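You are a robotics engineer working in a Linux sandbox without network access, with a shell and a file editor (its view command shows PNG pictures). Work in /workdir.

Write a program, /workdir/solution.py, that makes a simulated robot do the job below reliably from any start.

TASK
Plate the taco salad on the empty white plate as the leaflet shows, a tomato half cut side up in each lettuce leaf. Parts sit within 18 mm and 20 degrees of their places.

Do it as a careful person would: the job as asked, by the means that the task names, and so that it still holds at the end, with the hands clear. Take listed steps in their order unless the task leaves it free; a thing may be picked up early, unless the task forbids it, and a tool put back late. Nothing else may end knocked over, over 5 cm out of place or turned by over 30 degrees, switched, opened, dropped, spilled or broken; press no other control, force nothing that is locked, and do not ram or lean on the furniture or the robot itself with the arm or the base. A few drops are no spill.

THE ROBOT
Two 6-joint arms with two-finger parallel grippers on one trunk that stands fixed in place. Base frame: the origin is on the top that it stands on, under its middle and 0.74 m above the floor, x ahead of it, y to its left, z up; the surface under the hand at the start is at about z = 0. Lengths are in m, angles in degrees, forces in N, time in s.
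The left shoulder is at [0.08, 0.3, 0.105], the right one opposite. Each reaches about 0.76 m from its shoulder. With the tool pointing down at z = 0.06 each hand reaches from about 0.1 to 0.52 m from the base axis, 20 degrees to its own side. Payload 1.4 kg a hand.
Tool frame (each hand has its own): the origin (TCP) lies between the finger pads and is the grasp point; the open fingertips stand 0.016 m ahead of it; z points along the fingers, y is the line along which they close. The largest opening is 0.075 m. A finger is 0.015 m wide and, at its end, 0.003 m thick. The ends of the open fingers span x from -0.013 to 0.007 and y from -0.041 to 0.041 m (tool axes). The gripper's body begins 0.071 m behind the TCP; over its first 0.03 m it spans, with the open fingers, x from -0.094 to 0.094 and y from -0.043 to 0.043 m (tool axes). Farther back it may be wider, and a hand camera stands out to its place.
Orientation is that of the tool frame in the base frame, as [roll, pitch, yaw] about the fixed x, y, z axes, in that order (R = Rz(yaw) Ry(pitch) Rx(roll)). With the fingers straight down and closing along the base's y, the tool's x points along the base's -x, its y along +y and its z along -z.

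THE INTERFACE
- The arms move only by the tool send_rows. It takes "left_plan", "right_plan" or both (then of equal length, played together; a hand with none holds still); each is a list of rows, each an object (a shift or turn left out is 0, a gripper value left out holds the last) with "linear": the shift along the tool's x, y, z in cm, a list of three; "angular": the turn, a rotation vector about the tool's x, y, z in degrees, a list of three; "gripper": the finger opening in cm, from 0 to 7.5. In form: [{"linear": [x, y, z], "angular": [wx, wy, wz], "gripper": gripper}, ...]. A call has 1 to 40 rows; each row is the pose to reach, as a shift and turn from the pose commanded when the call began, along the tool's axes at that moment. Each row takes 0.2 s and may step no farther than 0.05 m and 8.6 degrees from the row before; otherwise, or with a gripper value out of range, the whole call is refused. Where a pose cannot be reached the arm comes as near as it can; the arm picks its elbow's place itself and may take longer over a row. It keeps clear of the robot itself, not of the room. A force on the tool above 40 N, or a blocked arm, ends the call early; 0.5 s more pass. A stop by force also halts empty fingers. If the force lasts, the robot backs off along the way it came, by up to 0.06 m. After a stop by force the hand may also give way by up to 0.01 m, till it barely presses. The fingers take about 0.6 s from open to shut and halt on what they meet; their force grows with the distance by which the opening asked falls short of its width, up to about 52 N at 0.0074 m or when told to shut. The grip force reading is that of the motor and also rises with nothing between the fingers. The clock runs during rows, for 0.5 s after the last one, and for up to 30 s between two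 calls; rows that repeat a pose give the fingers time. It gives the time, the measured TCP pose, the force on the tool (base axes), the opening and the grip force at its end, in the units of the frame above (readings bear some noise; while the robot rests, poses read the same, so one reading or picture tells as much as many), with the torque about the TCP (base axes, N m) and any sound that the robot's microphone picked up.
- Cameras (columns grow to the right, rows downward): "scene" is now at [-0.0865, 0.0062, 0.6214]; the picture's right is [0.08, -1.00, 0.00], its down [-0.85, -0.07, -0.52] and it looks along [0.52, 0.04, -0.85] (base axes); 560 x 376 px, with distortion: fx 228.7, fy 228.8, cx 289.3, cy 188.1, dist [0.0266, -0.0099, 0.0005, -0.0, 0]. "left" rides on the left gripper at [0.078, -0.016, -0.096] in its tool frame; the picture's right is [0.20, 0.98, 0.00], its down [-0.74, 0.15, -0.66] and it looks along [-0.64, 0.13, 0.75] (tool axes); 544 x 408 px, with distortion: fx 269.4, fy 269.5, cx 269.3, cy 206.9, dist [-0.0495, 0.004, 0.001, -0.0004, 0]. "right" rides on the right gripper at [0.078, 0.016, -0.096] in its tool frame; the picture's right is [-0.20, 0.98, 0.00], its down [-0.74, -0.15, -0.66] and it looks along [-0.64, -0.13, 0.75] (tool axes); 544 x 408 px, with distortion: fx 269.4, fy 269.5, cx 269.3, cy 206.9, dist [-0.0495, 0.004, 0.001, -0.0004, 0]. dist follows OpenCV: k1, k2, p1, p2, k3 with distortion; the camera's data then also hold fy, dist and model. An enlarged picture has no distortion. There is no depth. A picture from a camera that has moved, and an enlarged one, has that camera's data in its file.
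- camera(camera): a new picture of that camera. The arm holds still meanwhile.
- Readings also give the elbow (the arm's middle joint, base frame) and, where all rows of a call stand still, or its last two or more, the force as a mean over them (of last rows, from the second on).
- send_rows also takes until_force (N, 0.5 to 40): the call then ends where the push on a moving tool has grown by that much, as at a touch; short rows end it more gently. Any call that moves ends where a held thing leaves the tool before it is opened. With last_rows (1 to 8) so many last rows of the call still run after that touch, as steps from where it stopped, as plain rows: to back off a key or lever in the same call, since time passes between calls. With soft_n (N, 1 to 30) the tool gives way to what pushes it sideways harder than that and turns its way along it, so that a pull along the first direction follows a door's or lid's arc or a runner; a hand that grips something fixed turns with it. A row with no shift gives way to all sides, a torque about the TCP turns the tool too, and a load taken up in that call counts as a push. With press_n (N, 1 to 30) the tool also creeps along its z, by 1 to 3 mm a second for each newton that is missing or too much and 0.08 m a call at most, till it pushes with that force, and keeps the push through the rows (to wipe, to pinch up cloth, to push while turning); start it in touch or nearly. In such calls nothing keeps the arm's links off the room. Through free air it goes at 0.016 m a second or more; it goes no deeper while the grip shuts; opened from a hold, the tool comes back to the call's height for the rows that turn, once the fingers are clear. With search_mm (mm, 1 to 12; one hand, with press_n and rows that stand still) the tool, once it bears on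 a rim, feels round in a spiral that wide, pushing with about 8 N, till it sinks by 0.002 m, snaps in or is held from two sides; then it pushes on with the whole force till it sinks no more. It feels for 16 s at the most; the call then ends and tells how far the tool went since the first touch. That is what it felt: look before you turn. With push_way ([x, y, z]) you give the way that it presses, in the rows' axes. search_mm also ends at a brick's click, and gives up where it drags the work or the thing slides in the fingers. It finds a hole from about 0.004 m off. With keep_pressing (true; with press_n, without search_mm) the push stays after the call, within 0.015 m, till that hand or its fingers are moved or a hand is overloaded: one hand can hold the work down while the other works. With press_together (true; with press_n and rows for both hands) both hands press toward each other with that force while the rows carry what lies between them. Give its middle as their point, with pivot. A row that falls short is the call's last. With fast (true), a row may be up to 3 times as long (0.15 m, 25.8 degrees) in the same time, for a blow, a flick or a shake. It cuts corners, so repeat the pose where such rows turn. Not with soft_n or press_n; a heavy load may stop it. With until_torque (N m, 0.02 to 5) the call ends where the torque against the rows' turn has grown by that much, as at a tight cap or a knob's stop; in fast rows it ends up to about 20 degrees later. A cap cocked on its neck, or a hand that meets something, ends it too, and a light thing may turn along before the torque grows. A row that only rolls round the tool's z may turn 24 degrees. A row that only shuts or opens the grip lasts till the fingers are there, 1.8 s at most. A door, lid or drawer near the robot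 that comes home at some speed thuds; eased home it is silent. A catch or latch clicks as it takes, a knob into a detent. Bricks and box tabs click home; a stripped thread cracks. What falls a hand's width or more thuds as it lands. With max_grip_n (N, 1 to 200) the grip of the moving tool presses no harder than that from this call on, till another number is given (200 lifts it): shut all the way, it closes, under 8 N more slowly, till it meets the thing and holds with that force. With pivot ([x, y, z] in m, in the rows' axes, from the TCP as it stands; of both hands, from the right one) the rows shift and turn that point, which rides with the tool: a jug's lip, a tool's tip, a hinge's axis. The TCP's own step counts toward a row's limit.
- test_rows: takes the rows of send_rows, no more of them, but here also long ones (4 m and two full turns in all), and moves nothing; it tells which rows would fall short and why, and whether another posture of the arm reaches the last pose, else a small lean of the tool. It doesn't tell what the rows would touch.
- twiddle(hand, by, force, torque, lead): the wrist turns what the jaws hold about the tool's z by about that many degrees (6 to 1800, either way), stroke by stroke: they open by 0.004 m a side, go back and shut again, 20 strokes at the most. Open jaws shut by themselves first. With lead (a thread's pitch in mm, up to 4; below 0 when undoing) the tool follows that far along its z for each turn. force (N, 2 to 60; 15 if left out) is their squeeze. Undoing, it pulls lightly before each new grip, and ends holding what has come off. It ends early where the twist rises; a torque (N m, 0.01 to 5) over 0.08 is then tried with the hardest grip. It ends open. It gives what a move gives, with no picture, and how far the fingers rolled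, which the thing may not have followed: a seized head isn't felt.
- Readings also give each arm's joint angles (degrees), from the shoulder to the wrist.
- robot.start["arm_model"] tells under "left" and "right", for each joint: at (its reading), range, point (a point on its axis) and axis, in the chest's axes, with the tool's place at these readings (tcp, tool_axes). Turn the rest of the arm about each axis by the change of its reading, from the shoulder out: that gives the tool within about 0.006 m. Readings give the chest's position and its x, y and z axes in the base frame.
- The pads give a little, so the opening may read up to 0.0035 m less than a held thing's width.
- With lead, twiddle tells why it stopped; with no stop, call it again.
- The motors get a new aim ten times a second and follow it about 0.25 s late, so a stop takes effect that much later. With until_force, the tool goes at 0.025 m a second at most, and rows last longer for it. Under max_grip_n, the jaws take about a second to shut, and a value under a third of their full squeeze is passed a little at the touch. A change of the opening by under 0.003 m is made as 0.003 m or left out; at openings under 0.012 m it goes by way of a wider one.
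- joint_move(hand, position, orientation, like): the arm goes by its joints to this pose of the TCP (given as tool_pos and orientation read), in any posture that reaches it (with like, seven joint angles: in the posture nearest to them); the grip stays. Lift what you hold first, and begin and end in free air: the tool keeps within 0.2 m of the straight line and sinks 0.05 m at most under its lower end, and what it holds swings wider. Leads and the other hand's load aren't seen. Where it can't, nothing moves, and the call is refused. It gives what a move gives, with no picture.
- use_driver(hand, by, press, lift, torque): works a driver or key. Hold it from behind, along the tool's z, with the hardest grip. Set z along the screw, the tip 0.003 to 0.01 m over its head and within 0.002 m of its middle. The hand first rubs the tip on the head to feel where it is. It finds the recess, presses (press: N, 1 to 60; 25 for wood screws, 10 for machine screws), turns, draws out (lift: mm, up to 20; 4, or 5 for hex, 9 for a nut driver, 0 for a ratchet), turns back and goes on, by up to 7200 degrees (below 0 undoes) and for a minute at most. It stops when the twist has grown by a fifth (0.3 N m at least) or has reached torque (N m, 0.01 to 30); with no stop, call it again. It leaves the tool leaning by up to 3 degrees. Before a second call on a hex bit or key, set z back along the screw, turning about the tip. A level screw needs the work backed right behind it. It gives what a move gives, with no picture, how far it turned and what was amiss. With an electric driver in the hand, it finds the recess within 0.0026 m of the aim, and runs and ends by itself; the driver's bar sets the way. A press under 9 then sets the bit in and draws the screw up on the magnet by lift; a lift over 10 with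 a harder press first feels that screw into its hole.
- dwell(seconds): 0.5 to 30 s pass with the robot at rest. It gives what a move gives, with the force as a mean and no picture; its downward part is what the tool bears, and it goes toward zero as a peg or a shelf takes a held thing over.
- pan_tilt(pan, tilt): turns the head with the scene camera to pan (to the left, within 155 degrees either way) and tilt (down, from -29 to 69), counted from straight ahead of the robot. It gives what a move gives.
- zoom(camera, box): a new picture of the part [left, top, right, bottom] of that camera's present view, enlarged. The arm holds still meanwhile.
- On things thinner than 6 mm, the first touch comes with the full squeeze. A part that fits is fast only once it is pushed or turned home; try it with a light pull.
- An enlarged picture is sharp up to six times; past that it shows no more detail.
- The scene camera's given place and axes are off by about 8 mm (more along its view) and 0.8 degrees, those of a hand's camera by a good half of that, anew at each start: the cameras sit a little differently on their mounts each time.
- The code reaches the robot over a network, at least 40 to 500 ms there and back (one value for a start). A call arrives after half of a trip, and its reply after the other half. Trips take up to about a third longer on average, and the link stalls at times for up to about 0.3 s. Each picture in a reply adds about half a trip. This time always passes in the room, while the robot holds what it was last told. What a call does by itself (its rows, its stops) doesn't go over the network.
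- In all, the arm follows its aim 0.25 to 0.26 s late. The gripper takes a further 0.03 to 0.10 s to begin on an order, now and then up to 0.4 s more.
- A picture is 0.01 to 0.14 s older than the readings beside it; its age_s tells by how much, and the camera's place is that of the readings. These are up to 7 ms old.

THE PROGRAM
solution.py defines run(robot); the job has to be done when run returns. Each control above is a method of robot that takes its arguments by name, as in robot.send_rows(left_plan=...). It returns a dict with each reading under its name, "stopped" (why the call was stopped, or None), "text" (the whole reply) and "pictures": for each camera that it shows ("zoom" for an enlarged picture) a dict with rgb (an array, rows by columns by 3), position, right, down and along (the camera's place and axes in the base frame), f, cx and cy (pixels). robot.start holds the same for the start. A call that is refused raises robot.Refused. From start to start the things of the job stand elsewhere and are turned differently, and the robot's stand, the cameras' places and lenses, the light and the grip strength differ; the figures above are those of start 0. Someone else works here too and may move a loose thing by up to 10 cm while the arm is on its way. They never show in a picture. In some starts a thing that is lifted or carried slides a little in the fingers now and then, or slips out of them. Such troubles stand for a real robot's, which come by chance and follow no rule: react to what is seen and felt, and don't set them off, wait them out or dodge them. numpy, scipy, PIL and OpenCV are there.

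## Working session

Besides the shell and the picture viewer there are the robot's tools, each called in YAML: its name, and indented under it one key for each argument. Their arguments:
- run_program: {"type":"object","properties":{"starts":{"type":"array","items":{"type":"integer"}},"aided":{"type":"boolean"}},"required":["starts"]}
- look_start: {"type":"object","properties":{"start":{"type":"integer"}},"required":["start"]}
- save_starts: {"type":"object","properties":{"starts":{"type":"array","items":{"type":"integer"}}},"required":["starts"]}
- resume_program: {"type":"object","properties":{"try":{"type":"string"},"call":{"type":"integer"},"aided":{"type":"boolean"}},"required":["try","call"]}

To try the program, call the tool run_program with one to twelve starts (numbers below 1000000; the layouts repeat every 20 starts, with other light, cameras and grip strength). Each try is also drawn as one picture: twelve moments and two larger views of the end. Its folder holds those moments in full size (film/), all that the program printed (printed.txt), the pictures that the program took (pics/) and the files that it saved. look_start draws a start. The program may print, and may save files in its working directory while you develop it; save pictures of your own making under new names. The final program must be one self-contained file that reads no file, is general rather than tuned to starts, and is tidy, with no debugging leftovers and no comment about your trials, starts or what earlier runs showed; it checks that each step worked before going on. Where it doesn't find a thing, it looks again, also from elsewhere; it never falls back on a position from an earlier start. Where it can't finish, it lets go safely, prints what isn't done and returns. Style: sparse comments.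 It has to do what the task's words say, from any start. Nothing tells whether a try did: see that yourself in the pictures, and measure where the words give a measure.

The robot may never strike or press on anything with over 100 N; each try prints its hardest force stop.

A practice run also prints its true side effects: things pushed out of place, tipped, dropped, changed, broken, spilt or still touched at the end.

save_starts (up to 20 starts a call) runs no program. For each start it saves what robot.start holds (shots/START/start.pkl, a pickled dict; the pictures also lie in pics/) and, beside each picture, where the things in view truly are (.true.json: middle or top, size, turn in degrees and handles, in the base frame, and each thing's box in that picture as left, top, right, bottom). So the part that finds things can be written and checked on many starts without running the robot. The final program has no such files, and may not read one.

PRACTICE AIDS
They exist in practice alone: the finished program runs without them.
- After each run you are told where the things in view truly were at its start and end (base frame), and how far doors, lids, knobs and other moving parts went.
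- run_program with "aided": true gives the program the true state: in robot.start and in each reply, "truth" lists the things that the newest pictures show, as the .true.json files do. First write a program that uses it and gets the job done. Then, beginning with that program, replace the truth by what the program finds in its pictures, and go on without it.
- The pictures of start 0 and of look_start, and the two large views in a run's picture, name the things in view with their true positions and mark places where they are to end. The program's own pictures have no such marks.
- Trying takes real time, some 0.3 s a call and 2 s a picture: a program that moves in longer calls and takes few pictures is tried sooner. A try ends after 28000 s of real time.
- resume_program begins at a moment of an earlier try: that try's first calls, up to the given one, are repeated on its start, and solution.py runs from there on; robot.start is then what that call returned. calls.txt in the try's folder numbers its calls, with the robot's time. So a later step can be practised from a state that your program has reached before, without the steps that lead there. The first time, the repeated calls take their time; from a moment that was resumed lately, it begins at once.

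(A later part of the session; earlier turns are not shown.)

run_program:
  starts: [302,305,307,308,311,313,317,318,319,314,300,306]

```text
start 302: the program ran to its end; ended at 829 s after 503 calls; force stops 0; side effects: none; picture: runs/093_start302/film.png
truly, at the start (base frame, m): serving plate middle [0.322, 0.01, 0.012], turned -89.0 degrees; filled tortilla bowl middle [0.476, 0.364, 0.034], turned 172.0 degrees; salsa pot middle [0.255, 0.32, 0.022], turned 162.0 degrees; sour cream pot middle [0.263, 0.237, 0.022], turned -111.0 degrees; lettuce leaf middle [0.267, -0.24, 0.018], turned -86.0 degrees; vine tomato half middle [0.459, -0.42, 0.01], turned -119.0 degrees; lettuce leaf middle [0.35, -0.24, 0.018], turned -91.0 degrees; vine tomato half middle [0.405, -0.375, 0.015], turned -90.0 degrees; lettuce leaf middle [0.455, -0.235, 0.018], turned 31.0 degrees; vine tomato half middle [0.467, -0.338, 0.015], turned 28.0 degrees; lime wedge middle [0.173, -0.238, 0.012], turned 116.0 degrees; lime wedge middle [0.256, -0.355, 0.019], turned -84.0 degrees; prep board middle [0.377, 0.291, 0.004], turned -87.0 degrees; prep board middle [0.35, -0.295, 0.004], turned -90.0 degrees; checked tea towel middle [0.367, 0.535, 0.024], its own corners [[0.404, 0.484, 0.001], [0.246, 0.552, 0.001], [0.293, 0.468, 0.001], [0.553, 0.599, 0.001]], 17% lying open; plating leaflet middle [0.628, 0.004, 0.133], turned -90.0 degrees
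truly, at the end (base frame, m): serving plate middle [0.322, 0.01, 0.012], turned -89.0 degrees; filled tortilla bowl middle [0.325, 0.006, 0.033], turned -89.0 degrees; salsa pot middle [0.238, 0.047, 0.021], turned -13.0 degrees; sour cream pot middle [0.239, -0.026, 0.021], turned 112.0 degrees; lettuce leaf middle [0.417, 0.011, 0.017], turned -89.0 degrees; vine tomato half middle [0.363, 0.098, 0.017], turned 81.0 degrees; lettuce leaf middle [0.359, 0.1, 0.017], turned -23.0 degrees; vine tomato half middle [0.419, 0.008, 0.017], turned 12.0 degrees; lettuce leaf middle [0.357, -0.076, 0.017], turned -159.0 degrees; vine tomato half middle [0.356, -0.078, 0.017], turned 77.0 degrees; lime wedge middle [0.283, -0.071, 0.018], turned 156.0 degrees; lime wedge middle [0.289, 0.091, 0.018], turned 22.0 degrees; checked tea towel middle [0.367, 0.535, 0.024], its own corners [[0.404, 0.484, 0.001], [0.246, 0.552, 0.001], [0.293, 0.468, 0.001], [0.553, 0.599, 0.001]], 17% lying open
The taco salad is plated.

start 305: the program ran to its end; ended at 719 s after 414 calls; force stops 0; side effects: none; picture: runs/093_start305/film.png
truly, at the start (base frame, m): serving plate middle [0.303, 0.099, 0.012], turned 173.0 degrees; filled tortilla bowl middle [0.444, 0.371, 0.034], turned -4.0 degrees; salsa pot middle [0.318, 0.32, 0.022], turned 16.0 degrees; sour cream pot middle [0.21, 0.354, 0.02], turned 154.0 degrees; lettuce leaf middle [0.256, -0.145, 0.018], turned -169.0 degrees; vine tomato half middle [0.461, -0.257, 0.015], turned 78.0 degrees; lettuce leaf middle [0.347, -0.252, 0.018], turned -4.0 degrees; vine tomato half middle [0.337, -0.32, 0.01], turned -75.0 degrees; lettuce leaf middle [0.475, -0.195, 0.018], turned 172.0 degrees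; vine tomato half middle [0.457, -0.318, 0.011], turned 35.0 degrees; lime wedge middle [0.171, -0.126, 0.012], turned 72.0 degrees; lime wedge middle [0.256, -0.255, 0.019], turned -84.0 degrees; prep board middle [0.35, 0.375, 0.004], turned -90.0 degrees; prep board middle [0.35, -0.195, 0.004], turned -90.0 degrees; plating leaflet middle [0.626, 0.088, 0.133], turned -88.0 degrees; checked tea towel middle [0.367, 0.635, 0.024], its own corners [[0.404, 0.584, 0.001], [0.246, 0.652, 0.001], [0.293, 0.568, 0.001], [0.553, 0.699, 0.001]], 17% lying open
truly, at the end (base frame, m): serving plate middle [0.303, 0.099, 0.012], turned 173.0 degrees; filled tortilla bowl middle [0.303, 0.103, 0.033], turned -93.0 degrees; salsa pot middle [0.222, 0.138, 0.021], turned -171.0 degrees; sour cream pot middle [0.219, 0.064, 0.021], turned 18.0 degrees; lettuce leaf middle [0.334, 0.014, 0.017], turned 20.0 degrees; vine tomato half middle [0.335, 0.012, 0.017], turned 11.0 degrees; lettuce leaf middle [0.344, 0.184, 0.017], turned -24.0 degrees; vine tomato half middle [0.397, 0.092, 0.017], turned 12.0 degrees; lettuce leaf middle [0.397, 0.094, 0.017], turned -91.0 degrees; vine tomato half middle [0.348, 0.183, 0.017], turned -144.0 degrees; lime wedge middle [0.262, 0.019, 0.018], turned 151.0 degrees; lime wedge middle [0.275, 0.182, 0.018], turned 21.0 degrees; checked tea towel middle [0.367, 0.635, 0.024], its own corners [[0.404, 0.584, 0.001], [0.246, 0.652, 0.001], [0.293, 0.568, 0.001], [0.553, 0.699, 0.001]], 17% lying open; prep board middle [0.35, 0.375, 0.004], turned -90.0 degrees
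The taco salad is plated.

start 307: the program ran to its end; ended at 785 s after 445 calls; force stops 0; side effects: none; picture: runs/093_start307/film.png
truly, at the start (base frame, m): serving plate middle [0.341, 0.055, 0.012], turned -85.0 degrees; filled tortilla bowl middle [0.444, 0.404, 0.034], turned 55.0 degrees; salsa pot middle [0.171, 0.352, 0.015], turned -179.0 degrees; sour cream pot middle [0.246, 0.298, 0.022], turned 31.0 degrees; lettuce leaf middle [0.201, -0.167, 0.014], turned 138.0 degrees; vine tomato half middle [0.488, -0.364, 0.008], turned 77.0 degrees; lettuce leaf middle [0.312, -0.183, 0.018], turned 140.0 degrees; vine tomato half middle [0.378, -0.326, 0.015], turned 93.0 degrees; lettuce leaf middle [0.474, -0.245, 0.018], turned -156.0 degrees; vine tomato half middle [0.367, -0.273, 0.015], turned -90.0 degrees; lime wedge middle [0.313, -0.303, 0.019], turned -90.0 degrees; lime wedge middle [0.258, -0.303, 0.019], turned -84.0 degrees; prep board middle [0.36, 0.329, 0.004], turned -91.0 degrees; prep board middle [0.351, -0.243, 0.004], turned -90.0 degrees; checked tea towel middle [0.367, 0.585, 0.024], its own corners [[0.404, 0.534, 0.001], [0.246, 0.602, 0.001], [0.293, 0.518, 0.001], [0.553, 0.649, 0.001]], 17% lying open; plating leaflet middle [0.627, 0.04, 0.133], turned -93.0 degrees
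truly, at the end (base frame, m): serving plate middle [0.341, 0.055, 0.012], turned -85.0 degrees; filled tortilla bowl middle [0.339, 0.057, 0.033], turned -90.0 degrees; salsa pot middle [0.256, 0.088, 0.021], turned 23.0 degrees; sour cream pot middle [0.257, 0.016, 0.021], turned 126.0 degrees; lettuce leaf middle [0.434, 0.058, 0.017], turned 89.0 degrees; vine tomato half middle [0.374, 0.149, 0.018], turned -169.0 degrees; lettuce leaf middle [0.383, -0.029, 0.017], turned 23.0 degrees; vine tomato half middle [0.437, 0.061, 0.017], turned -166.0 degrees; lettuce leaf middle [0.372, 0.145, 0.017], turned -19.0 degrees; vine tomato half middle [0.381, -0.03, 0.017], turned -80.0 degrees; lime wedge middle [0.301, 0.139, 0.018], turned 29.0 degrees; lime wedge middle [0.305, -0.027, 0.018], turned 156.0 degrees; checked tea towel middle [0.367, 0.585, 0.024], its own corners [[0.404, 0.534, 0.001], [0.246, 0.602, 0.001], [0.293, 0.518, 0.001], [0.553, 0.649, 0.001]], 17% lying open
The taco salad is plated.

start 308: the program ran to its end; ended at 1001 s after 750 calls; force stops 0; side effects: none; picture: runs/093_start308/film.png
truly, at the start (base frame, m): serving plate middle [0.36, 0.1, 0.012], turned -90.0 degrees; filled tortilla bowl middle [0.436, 0.359, 0.034], turned 9.0 degrees; salsa pot middle [0.325, 0.321, 0.022], turned 89.0 degrees; lettuce leaf middle [0.267, -0.14, 0.018], turned -86.0 degrees; vine tomato half middle [0.257, -0.319, 0.01], turned -175.0 degrees; lettuce leaf middle [0.35, -0.14, 0.018], turned -91.0 degrees; vine tomato half middle [0.309, -0.32, 0.01], turned 62.0 degrees; lettuce leaf middle [0.474, -0.115, 0.018], turned 109.0 degrees; vine tomato half middle [0.471, -0.266, 0.015], turned -54.0 degrees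; lime wedge middle [0.311, -0.255, 0.019], turned -90.0 degrees; lime wedge middle [0.256, -0.255, 0.019], turned -84.0 degrees; prep board middle [0.366, 0.401, 0.004], turned -80.0 degrees; prep board middle [0.35, -0.195, 0.004], turned -90.0 degrees; plating leaflet middle [0.628, 0.086, 0.133], turned -89.0 degrees; checked tea towel middle [0.367, 0.635, 0.024], its own corners [[0.404, 0.584, 0.001], [0.246, 0.652, 0.001], [0.293, 0.568, 0.001], [0.553, 0.699, 0.001]], 17% lying open
truly, at the end (base frame, m): serving plate middle [0.36, 0.1, 0.012], turned -90.0 degrees; filled tortilla bowl middle [0.36, 0.1, 0.033], turned -88.0 degrees; salsa pot middle [0.274, 0.134, 0.021], turned 9.0 degrees; sour cream pot middle [0.154, 0.477, 0.015], turned -94.0 degrees; lettuce leaf middle [0.455, 0.101, 0.017], turned -88.0 degrees; vine tomato half middle [0.398, 0.189, 0.017], turned -174.0 degrees; lettuce leaf middle [0.395, 0.188, 0.017], turned -19.0 degrees; vine tomato half middle [0.457, 0.1, 0.017], turned 165.0 degrees; lettuce leaf middle [0.394, 0.014, 0.017], turned -159.0 degrees; vine tomato half middle [0.394, 0.015, 0.017], turned -159.0 degrees; lime wedge middle [0.322, 0.015, 0.018], turned 158.0 degrees; lime wedge middle [0.318, 0.182, 0.018], turned 27.0 degrees; checked tea towel middle [0.367, 0.635, 0.024], its own corners [[0.404, 0.584, 0.001], [0.246, 0.652, 0.001], [0.293, 0.568, 0.001], [0.553, 0.699, 0.001]], 17% lying open
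the sour cream is not where it was; looking again
Not done: sour cream at -156 degrees

start 311: the program ran to its end; ended at 684 s after 420 calls; force stops 0; side effects: none; picture: runs/093_start311/film.png
truly, at the start (base frame, m): serving plate middle [0.297, 0.003, 0.012], turned 91.0 degrees; filled tortilla bowl middle [0.344, 0.375, 0.034], turned -28.0 degrees; salsa pot middle [0.199, 0.296, 0.015], turned 155.0 degrees; sour cream pot middle [0.26, 0.244, 0.022], turned 76.0 degrees; lettuce leaf middle [0.164, -0.198, 0.011], turned -23.0 degrees; vine tomato half middle [0.386, -0.374, 0.015], turned 148.0 degrees; lettuce leaf middle [0.265, -0.237, 0.018], turned -85.0 degrees; vine tomato half middle [0.487, -0.26, 0.011], turned -80.0 degrees; lettuce leaf middle [0.471, -0.4, 0.018], turned 81.0 degrees; vine tomato half middle [0.403, -0.258, 0.015], turned -93.0 degrees; lime wedge middle [0.311, -0.355, 0.019], turned -90.0 degrees; lime wedge middle [0.256, -0.355, 0.019], turned -84.0 degrees; prep board middle [0.355, 0.28, 0.004], turned -99.0 degrees; prep board middle [0.35, -0.295, 0.004], turned -90.0 degrees; checked tea towel middle [0.367, 0.535, 0.024], its own corners [[0.404, 0.484, 0.001], [0.246, 0.552, 0.001], [0.293, 0.468, 0.001], [0.553, 0.599, 0.001]], 17% lying open; plating leaflet middle [0.622, 0.005, 0.133], turned -90.0 degrees
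truly, at the end (base frame, m): serving plate middle [0.297, 0.003, 0.012], turned 91.0 degrees; filled tortilla bowl middle [0.296, 0.004, 0.033], turned -92.0 degrees; salsa pot middle [0.212, 0.038, 0.021], turned -76.0 degrees; sour cream pot middle [0.212, -0.034, 0.021], turned -66.0 degrees; lettuce leaf middle [0.393, 0.006, 0.017], turned -88.0 degrees; vine tomato half middle [0.392, 0.005, 0.017], turned -158.0 degrees; lettuce leaf middle [0.331, -0.082, 0.017], turned -158.0 degrees; vine tomato half middle [0.332, 0.091, 0.017], turned -9.0 degrees; lettuce leaf middle [0.331, 0.094, 0.017], turned 157.0 degrees; vine tomato half middle [0.33, -0.083, 0.017], turned -89.0 degrees; lime wedge middle [0.257, -0.085, 0.018], turned 153.0 degrees; lime wedge middle [0.259, 0.087, 0.018], turned 24.0 degrees; checked tea towel middle [0.367, 0.535, 0.024], its own corners [[0.404, 0.484, 0.001], [0.246, 0.552, 0.001], [0.293, 0.468, 0.001], [0.553, 0.599, 0.001]], 17% lying open
The taco salad is plated.

start 313: the program ran to its end; ended at 839 s after 506 calls; force stops 0; side effects: none; picture: runs/093_start313/film.png
truly, at the start (base frame, m): serving plate middle [0.286, 0.154, 0.012], turned -92.0 degrees; filled tortilla bowl middle [0.443, 0.448, 0.033], turned -85.0 degrees; salsa pot middle [0.198, 0.358, 0.022], turned 83.0 degrees; sour cream pot middle [0.262, 0.369, 0.022], turned -84.0 degrees; lettuce leaf middle [0.174, -0.079, 0.018], turned 151.0 degrees; vine tomato half middle [0.414, -0.194, 0.015], turned 105.0 degrees; lettuce leaf middle [0.3, -0.09, 0.018], turned -91.0 degrees; vine tomato half middle [0.404, -0.252, 0.015], turned 6.0 degrees; lettuce leaf middle [0.33, -0.266, 0.016], turned 106.0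 degrees; vine tomato half middle [0.315, -0.175, 0.015], turned -90.0 degrees; lime wedge middle [0.261, -0.205, 0.019], turned -90.0 degrees; lime wedge middle [0.206, -0.205, 0.019], turned -84.0 degrees; prep board middle [0.305, 0.418, 0.004], turned -90.0 degrees; prep board middle [0.3, -0.145, 0.004], turned -90.0 degrees; plating leaflet middle [0.565, 0.116, 0.133], turned -93.0 degrees; checked tea towel middle [0.317, 0.685, 0.024], its own corners [[0.354, 0.634, 0.001], [0.196, 0.702, 0.001], [0.243, 0.618, 0.001], [0.503, 0.749, 0.001]], 17% lying open
truly, at the end (base frame, m): serving plate middle [0.309, 0.134, 0.012], turned -92.0 degrees; filled tortilla bowl middle [0.311, 0.133, 0.033], turned -89.0 degrees; salsa pot middle [0.224, 0.172, 0.021], turned 77.0 degrees; sour cream pot middle [0.226, 0.098, 0.021], turned 107.0 degrees; lettuce leaf middle [0.345, 0.221, 0.017], turned 158.0 degrees; vine tomato half middle [0.403, 0.134, 0.017], turned -169.0 degrees; lettuce leaf middle [0.344, 0.047, 0.017], turned -159.0 degrees; vine tomato half middle [0.346, 0.222, 0.017], turned -139.0 degrees; lettuce leaf middle [0.402, 0.13, 0.017], turned -85.0 degrees; vine tomato half middle [0.344, 0.048, 0.017], turned -73.0 degrees; lime wedge middle [0.268, 0.053, 0.018], turned 155.0 degrees; lime wedge middle [0.27, 0.218, 0.018], turned 25.0 degrees; checked tea towel middle [0.317, 0.685, 0.024], its own corners [[0.354, 0.634, 0.001], [0.196, 0.702, 0.001], [0.243, 0.618, 0.001], [0.503, 0.749, 0.001]], 17% lying open; prep board middle [0.305, 0.418, 0.004], turned -90.0 degrees
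The taco salad is plated.

start 317: the program ran to its end; ended at 913 s after 459 calls; force stops 0; side effects: none; picture: runs/093_start317/film.png
truly, at the start (base frame, m): serving plate middle [0.351, 0.103, 0.012], turned -89.0 degrees; filled tortilla bowl middle [0.416, 0.478, 0.033], turned -74.0 degrees; salsa pot middle [0.166, 0.307, 0.015], turned 120.0 degrees; sour cream pot middle [0.246, 0.312, 0.022], turned 126.0 degrees; lettuce leaf middle [0.244, -0.091, 0.018], turned 4.0 degrees; vine tomato half middle [0.357, -0.294, 0.015], turned 80.0 degrees; lettuce leaf middle [0.35, -0.14, 0.018], turned -91.0 degrees; vine tomato half middle [0.476, -0.266, 0.015], turned -135.0 degrees; lettuce leaf middle [0.447, -0.14, 0.018], turned 175.0 degrees; vine tomato half middle [0.417, -0.268, 0.015], turned -71.0 degrees; lime wedge middle [0.311, -0.255, 0.019], turned -90.0 degrees; lime wedge middle [0.256, -0.255, 0.019], turned -84.0 degrees; prep board middle [0.35, 0.375, 0.004], turned -90.0 degrees; prep board middle [0.35, -0.195, 0.004], turned -90.0 degrees; plating leaflet middle [0.614, 0.097, 0.133], turned -90.0 degrees; checked tea towel middle [0.367, 0.635, 0.024], its own corners [[0.404, 0.584, 0.001], [0.246, 0.652, 0.001], [0.293, 0.568, 0.001], [0.553, 0.699, 0.001]], 17% lying open
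truly, at the end (base frame, m): serving plate middle [0.351, 0.103, 0.012], turned -89.0 degrees; filled tortilla bowl middle [0.347, 0.101, 0.033], turned -90.0 degrees; salsa pot middle [0.269, 0.139, 0.021], turned -49.0 degrees; sour cream pot middle [0.267, 0.066, 0.021], turned -62.0 degrees; lettuce leaf middle [0.446, 0.099, 0.017], turned -93.0 degrees; vine tomato half middle [0.384, 0.189, 0.017], turned 112.0 degrees; lettuce leaf middle [0.382, 0.015, 0.017], turned -162.0 degrees; vine tomato half middle [0.446, 0.101, 0.017], turned -106.0 degrees; lettuce leaf middle [0.384, 0.191, 0.017], turned 157.0 degrees; vine tomato half middle [0.383, 0.015, 0.017], turned -151.0 degrees; lime wedge middle [0.309, 0.024, 0.018], turned 153.0 degrees; lime wedge middle [0.314, 0.186, 0.018], turned 24.0 degrees; checked tea towel middle [0.367, 0.635, 0.024], its own corners [[0.404, 0.584, 0.001], [0.246, 0.652, 0.001], [0.293, 0.568, 0.001], [0.553, 0.699, 0.001]], 17% lying open; prep board middle [0.35, 0.375, 0.004], turned -90.0 degrees
The taco salad is plated.

start 318: the program ran to its end; ended at 781 s after 508 calls; force stops 0; side effects: none; picture: runs/093_start318/film.png
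truly, at the start (base frame, m): serving plate middle [0.315, 0.097, 0.012], turned -87.0 degrees; filled tortilla bowl middle [0.363, 0.476, 0.034], turned 88.0 degrees; sour cream pot middle [0.28, 0.325, 0.022], turned 93.0 degrees; lettuce leaf middle [0.21, -0.119, 0.016], turned 5.0 degrees; vine tomato half middle [0.474, -0.252, 0.015], turned -10.0 degrees; lettuce leaf middle [0.35, -0.14, 0.018], turned -91.0 degrees; vine tomato half middle [0.426, -0.257, 0.015], turned -81.0 degrees; lettuce leaf middle [0.458, -0.119, 0.018], turned -134.0 degrees; vine tomato half middle [0.365, -0.225, 0.015], turned -90.0 degrees; lime wedge middle [0.311, -0.255, 0.019], turned -90.0 degrees; lime wedge middle [0.256, -0.255, 0.019], turned -84.0 degrees; prep board middle [0.352, 0.402, 0.004], turned -94.0 degrees; prep board middle [0.35, -0.195, 0.004], turned -90.0 degrees; plating leaflet middle [0.629, 0.113, 0.133], turned -90.0 degrees; checked tea towel middle [0.367, 0.635, 0.024], its own corners [[0.404, 0.584, 0.001], [0.246, 0.652, 0.001], [0.293, 0.568, 0.001], [0.553, 0.699, 0.001]], 17% lying open
truly, at the end (base frame, m): serving plate middle [0.234, 0.124, 0.012], turned -87.0 degrees; filled tortilla bowl middle [0.237, 0.128, 0.033], turned -94.0 degrees; salsa pot middle [0.151, 0.163, 0.021], turned 92.0 degrees; sour cream pot middle [0.15, 0.087, 0.021], turned -160.0 degrees; lettuce leaf middle [0.267, 0.043, 0.017], turned 27.0 degrees; vine tomato half middle [0.274, 0.212, 0.017], turned -143.0 degrees; lettuce leaf middle [0.328, 0.119, 0.017], turned -95.0 degrees; vine tomato half middle [0.331, 0.118, 0.018], turned -100.0 degrees; lettuce leaf middle [0.274, 0.21, 0.017], turned -29.0 degrees; vine tomato half middle [0.269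, 0.042, 0.017], turned -73.0 degrees; lime wedge middle [0.19, 0.042, 0.018], turned 154.0 degrees; lime wedge middle [0.195, 0.212, 0.018], turned 24.0 degrees; checked tea towel middle [0.367, 0.635, 0.024], its own corners [[0.404, 0.584, 0.001], [0.246, 0.652, 0.001], [0.293, 0.568, 0.001], [0.553, 0.699, 0.001]], 17% lying open; prep board middle [0.352, 0.402, 0.004], turned -94.0 degrees
The taco salad is plated.

start 319: the program ran to its end; ended at 936 s after 525 calls; force stops 0; side effects: none; picture: runs/093_start319/film.png
truly, at the start (base frame, m): serving plate middle [0.272, 0.004, 0.012], turned -88.0 degrees; filled tortilla bowl middle [0.371, 0.349, 0.034], turned 101.0 degrees; salsa pot middle [0.246, 0.296, 0.022], turned 62.0 degrees; sour cream pot middle [0.236, 0.214, 0.022], turned -49.0 degrees; lettuce leaf middle [0.2, -0.284, 0.018], turned 23.0 degrees; vine tomato half middle [0.375, -0.334, 0.015], turned 5.0 degrees; lettuce leaf middle [0.302, -0.243, 0.018], turned -91.0 degrees; vine tomato half middle [0.4, -0.387, 0.015], turned 173.0 degrees; lettuce leaf middle [0.385, -0.244, 0.018], turned -96.0 degrees; vine tomato half middle [0.312, -0.397, 0.015], turned -84.0 degrees; lime wedge middle [0.263, -0.358, 0.019], turned -90.0 degrees; lime wedge middle [0.208, -0.358, 0.019], turned -84.0 degrees; prep board middle [0.296, 0.282, 0.004], turned -93.0 degrees; prep board middle [0.302, -0.298, 0.004], turned -90.0 degrees; checked tea towel middle [0.317, 0.535, 0.024], its own corners [[0.354, 0.484, 0.001], [0.196, 0.552, 0.001], [0.243, 0.468, 0.001], [0.503, 0.599, 0.001]], 17% lying open; plating leaflet middle [0.548, -0.007, 0.133], turned -89.0 degrees
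truly, at the end (base frame, m): serving plate middle [0.272, 0.004, 0.012], turned -88.0 degrees; filled tortilla bowl middle [0.273, 0.006, 0.033], turned -89.0 degrees; salsa pot middle [0.186, 0.038, 0.021], turned -111.0 degrees; sour cream pot middle [0.188, -0.036, 0.021], turned 136.0 degrees; lettuce leaf middle [0.308, 0.09, 0.017], turned 158.0 degrees; vine tomato half middle [0.307, -0.082, 0.017], turned 24.0 degrees; lettuce leaf middle [0.307, -0.081, 0.017], turned -160.0 degrees; vine tomato half middle [0.369, 0.007, 0.017], turned -55.0 degrees; lettuce leaf middle [0.366, 0.009, 0.017], turned -87.0 degrees; vine tomato half middle [0.307, 0.091, 0.017], turned -68.0 degrees; lime wedge middle [0.233, 0.086, 0.018], turned 24.0 degrees; lime wedge middle [0.232, -0.083, 0.018], turned 156.0 degrees; checked tea towel middle [0.317, 0.535, 0.024], its own corners [[0.354, 0.484, 0.001], [0.196, 0.552, 0.001], [0.243, 0.468, 0.001], [0.503, 0.599, 0.001]], 17% lying open; prep board middle [0.296, 0.282, 0.004], turned -93.0 degrees
The taco salad is plated.

start 314: the program ran to its end; ended at 686 s after 417 calls; force stops 0; side effects: none; picture: runs/093_start314/film.png
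truly, at the start (base frame, m): serving plate middle [0.39, 0.113, 0.012], turned -138.0 degrees; filled tortilla bowl middle [0.66, 0.354, 0.034], turned -158.0 degrees; salsa pot middle [0.406, 0.377, 0.015], turned 48.0 degrees; sour cream pot middle [0.537, 0.289, 0.022], turned -126.0 degrees; lettuce leaf middle [0.169, 0.037, 0.018], turned 164.0 degrees; vine tomato half middle [0.044, -0.144, 0.01], turned -50.0 degrees; lettuce leaf middle [0.194, -0.087, 0.018], turned 135.0 degrees; vine tomato half middle [0.201, -0.277, 0.01], turned -179.0 degrees; lettuce leaf middle [0.296, -0.136, 0.018], turned -23.0 degrees; vine tomato half middle [0.17, -0.134, 0.015], turned -135.0 degrees; lime wedge middle [0.11, -0.117, 0.019], turned -135.0 degrees; lime wedge middle [0.072, -0.078, 0.019], turned -129.0 degrees; prep board middle [0.606, 0.291, 0.004], turned -142.0 degrees; prep board middle [0.18, -0.103, 0.004], turned -135.0 degrees; plating leaflet middle [0.584, -0.093, 0.133], turned -135.0 degrees; checked tea towel middle [0.78, 0.472, 0.024], its own corners [[0.769, 0.411, 0.001], [0.706, 0.57, 0.001], [0.679, 0.478, 0.001], [0.956, 0.386, 0.001]], 17% lying open
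truly, at the end (base frame, m): serving plate middle [0.39, 0.113, 0.012], turned -138.0 degrees; filled tortilla bowl middle [0.389, 0.111, 0.033], turned -135.0 degrees; salsa pot middle [0.356, 0.199, 0.021], turned 74.0 degrees; sour cream pot middle [0.303, 0.142, 0.021], turned -158.0 degrees; lettuce leaf middle [0.477, 0.15, 0.017], turned 114.0 degrees; vine tomato half middle [0.477, 0.15, 0.017], turned 17.0 degrees; lettuce leaf middle [0.458, 0.046, 0.017], turned 44.0 degrees; vine tomato half middle [0.46, 0.047, 0.017], turned -153.0 degrees; lettuce leaf middle [0.353, 0.026, 0.017], turned 155.0 degrees; vine tomato half middle [0.353, 0.026, 0.017], turned 131.0 degrees; lime wedge middle [0.419, 0.199, 0.018], turned -19.0 degrees; lime wedge middle [0.305, 0.081, 0.018], turned 111.0 degrees
the left arm finds no way with the tomato; looking again
the fingers missed the tomato; looking again
The taco salad is plated.

start 300: the program ran to its end; ended at 722 s after 455 calls; force stops 0; side effects: none; picture: runs/093_start300/film.png
truly, at the start (base frame, m): serving plate middle [0.356, -0.005, 0.012], turned -93.0 degrees; filled tortilla bowl middle [0.444, 0.346, 0.034], turned -146.0 degrees; salsa pot middle [0.308, 0.285, 0.022], turned 76.0 degrees; sour cream pot middle [0.167, 0.245, 0.015], turned -65.0 degrees; lettuce leaf middle [0.235, -0.225, 0.018], turned 86.0 degrees; vine tomato half middle [0.488, -0.391, 0.011], turned 99.0 degrees; lettuce leaf middle [0.3, -0.225, 0.018], turned -93.0 degrees; vine tomato half middle [0.413, -0.346, 0.015], turned 135.0 degrees; lettuce leaf middle [0.433, -0.24, 0.018], turned -96.0 degrees; vine tomato half middle [0.273, -0.417, 0.011], turned 110.0 degrees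; lime wedge middle [0.311, -0.355, 0.019], turned -90.0 degrees; lime wedge middle [0.256, -0.355, 0.019], turned -84.0 degrees; prep board middle [0.352, 0.29, 0.004], turned -96.0 degrees; prep board middle [0.35, -0.295, 0.004], turned -90.0 degrees; checked tea towel middle [0.367, 0.535, 0.024], its own corners [[0.404, 0.484, 0.001], [0.246, 0.552, 0.001], [0.293, 0.468, 0.001], [0.553, 0.599, 0.001]], 17% lying open; plating leaflet middle [0.625, 0.0, 0.133], turned -90.0 degrees
truly, at the end (base frame, m): serving plate middle [0.356, -0.005, 0.012], turned -93.0 degrees; filled tortilla bowl middle [0.355, -0.002, 0.033], turned -90.0 degrees; salsa pot middle [0.269, 0.031, 0.021], turned 147.0 degrees; sour cream pot middle [0.269, -0.044, 0.021], turned 130.0 degrees; lettuce leaf middle [0.393, 0.086, 0.017], turned 156.0 degrees; vine tomato half middle [0.394, 0.085, 0.017], turned -173.0 degrees; lettuce leaf middle [0.447, -0.005, 0.017], turned -90.0 degrees; vine tomato half middle [0.392, -0.091, 0.017], turned 140.0 degrees; lettuce leaf middle [0.39, -0.09, 0.017], turned -158.0 degrees; vine tomato half middle [0.447, -0.003, 0.017], turned -175.0 degrees; lime wedge middle [0.32, 0.08, 0.018], turned 25.0 degrees; lime wedge middle [0.317, -0.088, 0.018], turned 154.0 degrees; checked tea towel middle [0.367, 0.535, 0.024], its own corners [[0.404, 0.484, 0.001], [0.246, 0.552, 0.001], [0.293, 0.468, 0.001], [0.553, 0.599, 0.001]], 17% lying open
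The taco salad is plated.

start 306: the program ran to its end; ended at 994 s after 548 calls; force stops 0; side effects: none; picture: runs/093_start306/film.png
truly, at the start (base frame, m): serving plate middle [0.36, 0.15, 0.012], turned -90.0 degrees; filled tortilla bowl middle [0.431, 0.492, 0.034], turned 15.0 degrees; salsa pot middle [0.187, 0.357, 0.015], turned -104.0 degrees; sour cream pot middle [0.165, 0.431, 0.015], turned -22.0 degrees; lettuce leaf middle [0.225, -0.055, 0.018], turned 177.0 degrees; vine tomato half middle [0.358, -0.248, 0.015], turned 103.0 degrees; lettuce leaf middle [0.27, -0.129, 0.018], turned -17.0 degrees; vine tomato half middle [0.477, -0.241, 0.015], turned 153.0 degrees; lettuce leaf middle [0.438, -0.052, 0.018], turned -150.0 degrees; vine tomato half middle [0.459, -0.169, 0.015], turned -116.0 degrees; lime wedge middle [0.311, -0.205, 0.019], turned -90.0 degrees; lime wedge middle [0.256, -0.205, 0.019], turned -84.0 degrees; prep board middle [0.372, 0.444, 0.004], turned -86.0 degrees; prep board middle [0.35, -0.145, 0.004], turned -90.0 degrees; plating leaflet middle [0.623, 0.144, 0.133], turned -90.0 degrees; checked tea towel middle [0.367, 0.685, 0.024], its own corners [[0.404, 0.634, 0.001], [0.246, 0.702, 0.001], [0.293, 0.618, 0.001], [0.553, 0.749, 0.001]], 17% lying open
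truly, at the end (base frame, m): serving plate middle [0.36, 0.15, 0.012], turned -90.0 degrees; filled tortilla bowl middle [0.359, 0.153, 0.033], turned -90.0 degrees; salsa pot middle [0.275, 0.186, 0.021], turned -70.0 degrees; sour cream pot middle [0.278, 0.111, 0.021], turned 177.0 degrees; lettuce leaf middle [0.456, 0.147, 0.017], turned -91.0 degrees; vine tomato half middle [0.456, 0.15, 0.017], turned -74.0 degrees; lettuce leaf middle [0.394, 0.235, 0.017], turned 156.0 degrees; vine tomato half middle [0.395, 0.235, 0.017], turned 63.0 degrees; lettuce leaf middle [0.397, 0.066, 0.017], turned 23.0 degrees; vine tomato half middle [0.395, 0.065, 0.017], turned 153.0 degrees; lime wedge middle [0.321, 0.068, 0.018], turned 155.0 degrees; lime wedge middle [0.323, 0.234, 0.018], turned 24.0 degrees; checked tea towel middle [0.367, 0.685, 0.024], its own corners [[0.404, 0.634, 0.001], [0.246, 0.702, 0.001], [0.293, 0.618, 0.001], [0.553, 0.749, 0.001]], 17% lying open
The taco salad is plated.
```

```bash
cd /workdir; cp solution.py dev/final_093.py; rm -rf dev/src_093; cp -r src dev/src_093; ls runs/093_start308 runs/093_start308/pics | head -20; ls runs/093_start308/pics | wc -l; cat runs/093_start308/printed.txt; cat src/e_table.py
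```

```text
runs/093_start308:
calls.txt
film
film.png
pics
printed.txt
solution.py

runs/093_start308/pics:
000_left.json
000_left.png
000_right.json
000_right.png
000_scene.json
000_scene.png
006_scene.json
006_scene.png
010_left.json
010_left.png
014_left.json
654
the sour cream is not where it was; looking again
Not done: sour cream at -156 degrees


# --------------------------------------------------------------- the table

STOCK = {'bowl': 1, 'salsa': 1, 'sour cream': 1, 'leaf': 3, 'lime': 2, 'tomato': 3}
SEEDS = {'bowl': ('green', 300, 0.04), 'salsa': ('ripe', 350, 0.03), 'sour cream': ('blue', 100, 0.027),
         'leaf': ('leafy', 700, 0.018), 'lime': ('leafy', 300, 0.016), 'tomato': ('scarlet', 130, 0.015)}
TIPPING = {'bowl': 0.08, 'salsa': 0.08, 'sour cream': 0.08, 'leaf': 0.12, 'lime': 0.15, 'tomato': 0.4}
TILES = [[(0, 1), (0, -1), (-0.7, -1), (-0.7, 1), (-1, 0)], [(0, -2), (0, 2), (-1, -2), (-1, 2), (1, -1.5), (1, 1.5)]]
LEAF_FLOOR = 0.003
# A part that has slipped from the fingers may lie this high, on top of another, and tip more than usual.
PERCHES = (0.0, 0.018, 0.034)
FALLEN_TIPPING = {**TIPPING, 'bowl': 0.16, 'salsa': 0.28, 'sour cream': 0.28}


class Part:
    def __init__(self, kind, T, doubt=0.0, perch=0.0, fell=False):
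        self.kind, self.T, self.doubt, self.perch, self.fell = kind, T, doubt, perch, fell
        self.stops = self.snags = 0
        self.seen, self.verdict = None, (0.0, 0.0)  #D

    @property
    def points(self):
        return apply(self.T, SHAPES[self.kind])

    def surroundings(self, margin):
        return np.vstack([self.points + step for step in ring(margin, 0, count=4)])


def tipping_cost(kind, tilt, tip):
    usual = tilt / tip
    if kind == 'tomato':
        return np.interp(tilt / DEG, (0, 58, 75, 160, 175), (0, 0.02, 0.25, 0.25, 0.06))
    return 0.008 * np.minimum(usual, 4) + (0 if kind == 'lime' else 0.05 * np.maximum(usual - 4, 0) ** 2)


def mirrored(T, eye):
    """The other pose of a tomato half that has the same outline: its cut face turned toward the eye, or away."""
    face = apply(T, 0.008 * UP)
    sight = (face - eye) / np.linalg.norm(face - eye)
    axis = T[:3, 2] - 2 * (T[:3, 2] @ sight) * sight
    other = pose(rot(swing(axis)), face - 0.008 * axis)
    rise = Part('tomato', other).points[:, 2].min() - Part('tomato', T).points[:, 2].min()
    return shifted(other, -rise * sight / sight[2])


def holds(leaf, T):
    return leaf.kind == 'leaf' and np.linalg.norm(apply(inv(leaf.T), T[:3, 3])[:2] / (0.036, 0.018)) < 1


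def resting(kind, T, level):
    """The poses T, raised or lowered till the part stands on this level."""
    return shifted(T, np.multiply.outer(level - apply(T, SHAPES[kind])[..., 2].min(-1), UP))


class Table:
    """What is known of the things on the table."""

    def __init__(self, head):
        self.head, self.parts, self.disproved, self.fallen = head, [], [], {}
        self.plate = self.leaflet = self.facing = None

    @property
    def layout(self):
        return pose(rot_z(self.facing), self.plate)

    def on_plate(self, T):
        return gap(T, pose(p=self.plate)) < 0.135

    def missing(self):
        return [kind for kind, count in STOCK.items() if sum(part.kind == kind for part in self.parts) < count]

    def ground(self, matcher, kind, T):
        """The height of what a part stands on, and how unsure that is."""
        if self.on_plate(T):
            return FLOOR + LEAF_FLOOR * (kind == 'tomato' and any(holds(part, T) for part in self.parts)), 0.002
        if kind in ('bowl', 'salsa', 'sour cream'):
            return 0.004, 0.004
        around = apply(T, SHAPES[kind] * [1.3, 1.3, 0]) * [1, 1, 0]
        pale = (matcher.at('white', pose(), around) > 0).sum()
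        wood = (matcher.at('wood', pose(), around) > 0).sum()
        return (BOARD if pale > 2 * wood else 0.0), (0.002 if min(pale, wood) < 0.1 * (pale + wood) else 0.004)

    def level(self, matcher, kind, T, perch):
        level, unsure = (perch, 0.007) if perch else self.ground(matcher, kind, T)
        return level, np.hypot(unsure, matcher.view.height_doubt)

    def borne(self, part):
        """Whether something under the part stands high enough to bear it on its perch."""
        tops = [other.points[:, 2].max() for other in self.parts
                if not other.fell and gap(other.T, part.T) < np.abs(SHAPES[other.kind]).max() + 0.015]
        on_rim = abs(gap(part.T, pose(p=self.plate)) - 0.138) < 0.018
        return part.perch < max([PLATE_RIM[0, 2] * on_rim, *tops]) + 0.006

    def fit(self, matcher, kind, T, reach, lean=np.eye(3), perch=0.0):
        """A standing part's pose near T, and the verdict on it. It has this lean unless another fits far better."""
        eye = matcher.view.T[:3, 3]
        matcher.hide([part for part in self.parts if not holds(part, T) and not holds(Part(kind, T), part.T)
                      and 0.03 < gap(part.T, T) < 0.16
                      and np.linalg.norm(part.T[:3, 3] - eye) < np.linalg.norm(T[:3, 3] - eye)])
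        start = T

        def cost(poses):
            rise = apply(poses, SHAPES[kind][::3])[..., 2].min(1) - level
            astray = np.linalg.norm(poses[:, :2, 3] - start[:2, 3], axis=1) / (2 * reach)
            return (matcher.misfit(kind, poses) + 0.02 * (rise / unsure) ** 2 + 0.01 * astray ** 2
                    + tipping_cost(kind, tilt_of(poses), tip))

        tip = (FALLEN_TIPPING if kind in self.fallen else TIPPING)[kind]
        level, unsure = self.level(matcher, kind, T, perch)
        if reach > 0.008:
            grid = shifted(T, np.mgrid[-7:8, -7:8, :1].reshape(3, -1).T * reach / 3)
            T = grid[(cost(grid) - 0.4 * matcher.in_sight(kind, grid)).argmin()]
        T = search(cost, T, [0.005, 0.005, 0.002, tip, tip, 0.2], 12)
        if kind == 'bowl':
            turned = T @ pose(rot_z(np.arange(48) * 7.5 * DEG))
            T = turned[cost(turned).argmin()]
        level, unsure = self.level(matcher, kind, T, perch)
        guesses = [T, mirrored(T, eye)] if kind == 'tomato' and tilt_of(T) > 0.4 else [T]
        fits = np.array([search(cost, guess, [0.002, 0.002, 0.002, tip / 2, tip / 2, 0.05], 10) for guess in guesses])
        tipped = fits[cost(fits).argmin()]
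        plain = pose(lean @ rot_z(yaw_of(tipped)), tipped[:3, 3])
        plain = search(cost, resting(kind, plain, level), [0.003, 0.003, 0.002, 0, 0, 0.08], 9)
        costs = cost(np.array([plain, tipped]))
        self.gain = costs[0] - costs[1], tilt_of(tipped)  #D
        T = plain if costs[0] < costs[1] + (0.11 if kind == 'leaf' else 0.07) else tipped
        return T, matcher.verdict(kind, T)

    def track(self, matcher, part, reach, close=False):
        """Finds a known part again near where it was. Tells whether it is there; None if the view doesn't show."""
        matcher.hide([])
        if matcher.in_sight(part.kind, part.T) < 0.3:
            return None
        keep_lean = close and part.kind != 'tomato'
        T, verdict = self.fit(matcher, part.kind, part.T, reach, rot(swing(part.T[:3, 2]) * keep_lean), part.perch)
        for perch in PERCHES if close and part.fell else ():
            guess = shifted(levelled(T), matcher.view.lift(T[:3, 3], perch - part.perch))
            other, misfit = self.fit(matcher, part.kind, guess, reach, perch=perch)
            log('  perch', perch, round(misfit, 2), 'against', part.perch, round(verdict, 2))  #D
            if misfit < min(verdict - 0.03, 0.7) and self.borne(Part(part.kind, other, perch=perch)):
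                T, verdict, part.perch = other, misfit, perch
        share, expected = matcher.in_sight(part.kind, T), matcher.in_sight(part.kind, part.T)
        part.verdict = verdict, share  #D
        if verdict < 1 and (share > 0.75 or share > 0.45 and (close or gap(T, part.T) > 0.008)):
            part.T = T
            return True
        gone = expected > 0.3 and matcher.verdict(part.kind, part.T) > 1.6 and (verdict > 1.3 or share < 0.12)
        return False if gone else None

    def possible(self, spot):
        ahead, aside, _ = apply(inv(self.leaflet), spot)
        return (ahead < 0 or abs(aside) > 0.26) and 0.06 < np.linalg.norm(spot[:2]) < 0.9 and spot[0] > -0.05

    def detect(self, matchers):
        """Adds the missing parts that show in these views, keeping the best matches of each kind."""
        for kind in self.missing():
            known, tried, cut_off = len(self.parts), set(), []
            room = STOCK[kind] - sum(part.kind == kind for part in self.parts)
            for matcher in matchers * 2 if kind in ('leaf', 'lime', 'tomato') else matchers:
                for spots in self.unexplained(matcher, kind):
                    if (matcher, *spots[1]) not in tried:
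                        tried.add((matcher, *spots[1]))
                        for perch in PERCHES if kind in self.fallen else PERCHES[:1]:
                            cut_off += self.try_at(matcher, kind, spots + matcher.view.lift(spots, perch), perch)
            for part in cut_off:
                if not self.twin(part):
                    spot = part.T[:3, 3]
                    self.try_at(Matcher(self.head.zoom(part.surroundings(0.06)), spot), kind, spot[None], part.perch)
            self.parts[known:] = sorted(self.parts[known:], key=lambda part: part.doubt)[:room]

    def twin(self, part):
        """The known part that lies where this one would."""
        return next((other for other in self.parts
                     if gap(other.T, part.T) < 0.02 and (part.kind, other.kind) != ('tomato', 'leaf')), None)

    def unexplained(self, matcher, kind):
        """For each patch of this kind's colour that no known part covers, its middle and its thickest spot."""
        name, least, height = SEEDS[kind]
        mask = filled(grown(matcher.masks[name], 0.001 * matcher.scale))
        for part in self.parts:
            if part.kind != 'leaf' or kind != 'tomato':
                mask &= ~grown(matcher.view.cover(part.points), 0.003 * matcher.scale)
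        for blob in blobs(mask, least * 1e-6 * matcher.scale ** 2):
            thickest = np.unravel_index(depth_inside(blob).argmax(), blob.shape)[::-1]
            spots = matcher.view.on_level([np.argwhere(blob).mean(0)[::-1], thickest], height)
            if self.possible(spots[0]):
                yield spots

    def try_at(self, matcher, kind, spots, perch):
        """Adds a part that fits near these spots; one that the picture's edge cuts off is given back instead."""
        turns = rot_z(np.arange(24) * 15 * DEG)
        if kind == 'tomato':
            turns = np.concatenate([turns[::2] @ rot([tip, 0, 0]) for tip in (0.0, 0.45, 0.9, 3.0)])
        elif kind in LIPS and kind in self.fallen:
            turns = np.concatenate([turns[::2] @ rot([tip, 0, 0]) for tip in (0.0, 0.35, 0.7, 1.0)])
        elif kind == 'bowl' and kind in self.fallen:
            turns = np.concatenate([turns, *(lean @ turns[::2] for lean in rot(ring(0.5, 0, count=8)))])
        offsets = np.vstack([ring(radius, 0, count=8) for radius in (0.001, 0.006, 0.013, 0.025)])
        if kind == 'bowl':
            spots = spots - 0.007 * UP
        poses = pose(turns[:, None, None], spots[:, None] + offsets).reshape(-1, 4, 4)
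        poses = resting(kind, poses, perch or 0.005)
        matcher.hide([])
        scores = matcher.misfit(kind, poses)
        if scores.min() > 0.85:
            return []
        T, verdict = self.fit(matcher, kind, poses[scores.argmin()], 0.005, perch=perch)
        log('  try', kind, T[:3, 3] * 1e3, round(scores.min(), 2), round(verdict, 2), round(matcher.in_sight(kind, T), 2), level=2)  #D
        verdict += np.clip(2 * (gap(self.fallen.get(kind, T), T) - 0.1), 0, 0.4)
        refuted = sum(old.kind == kind and old.perch == perch and gap(old.T, T) < 0.02 for old in self.disproved)
        part = Part(kind, T, verdict + 0.4 * refuted + 0.12 * bool(perch), perch, kind in self.fallen)
        if not self.borne(part):
            return []
        if (np.abs(matcher.view.project(part.points) / matcher.view.size - 0.5) > 0.5).any():
            return [part] if verdict < 1 else []
        twin = self.twin(part)
        around = ring(np.abs(SHAPES[kind]).max() + 0.012, 0) + T[:3, 3] * [1, 1, 0]
        ground = np.fmax(*(matcher.at(name, pose(), around) for name in ('wood', 'white')))
        if verdict < 0.9 and matcher.in_sight(kind, T) > 0.3 and (self.on_plate(T) or (ground > 0).mean() > 0.2):
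            part.verdict = verdict, 1  #D
            if twin is None:
                self.parts.append(part)
            elif twin.kind == kind and part.doubt < twin.doubt:
                twin.T, twin.doubt, twin.perch = T, part.doubt, perch
        return []

    def follow_plate(self, view):
        """Takes the plate's place from this view, and with it that of what lies on it. Gives how far it has moved."""
        plate = find_rim(view)[0]
        if plate is None:
            return 0.0
        moved = np.linalg.norm(plate - self.plate)
        for part in self.parts:
            if moved > 0.006 and self.on_plate(part.T):
                part.T = shifted(part.T, plate - self.plate)
        self.plate = plate
        return moved

    def survey(self):
        """Looks at all parts from the head, and searches the table for those that aren't where they were."""
        self.follow_plate(self.head.look())
        waiting = sorted(self.parts, key=lambda part: part.T[0, 3])
        centres, matchers = [self.plate], []
        while centres:
            centre = centres.pop()
            near = [part for part in waiting if gap(part.T, pose(p=centre)) < 0.2]
            points = [part.surroundings(0.03) for part in near]
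            view = self.head.zoom(np.vstack(points + [ring(0.165, 0.02) + centre] * (centre is self.plate)))
            if centre is self.plate:
                self.follow_plate(view)
            matcher = Matcher(view, centre)
            for part in near:
                waiting.remove(part)
                if self.track(matcher, part, 0.005) is False and not part.fell:
                    log('  lost', part.kind, part.T[:3, 3] * 1e3, part.verdict)  #D
                    self.parts.remove(part)
            matchers.append(matcher)
            centres = [part.T[:3, 3] for part in waiting[:1]]
        known = list(self.parts)
        for tiles in TILES:
            if self.missing() or any(part.doubt > 0.75 for part in self.parts[len(known):]):
                centres = [apply(self.layout, np.array([0.03 + 0.24 * x, 0.27 * y, 0.02])) for x, y in tiles]
                matchers += [Matcher(self.head.zoom(ring(0.2, 0) + centre), centre) for centre in centres]
                self.parts = list(known)
                self.detect(matchers)
```

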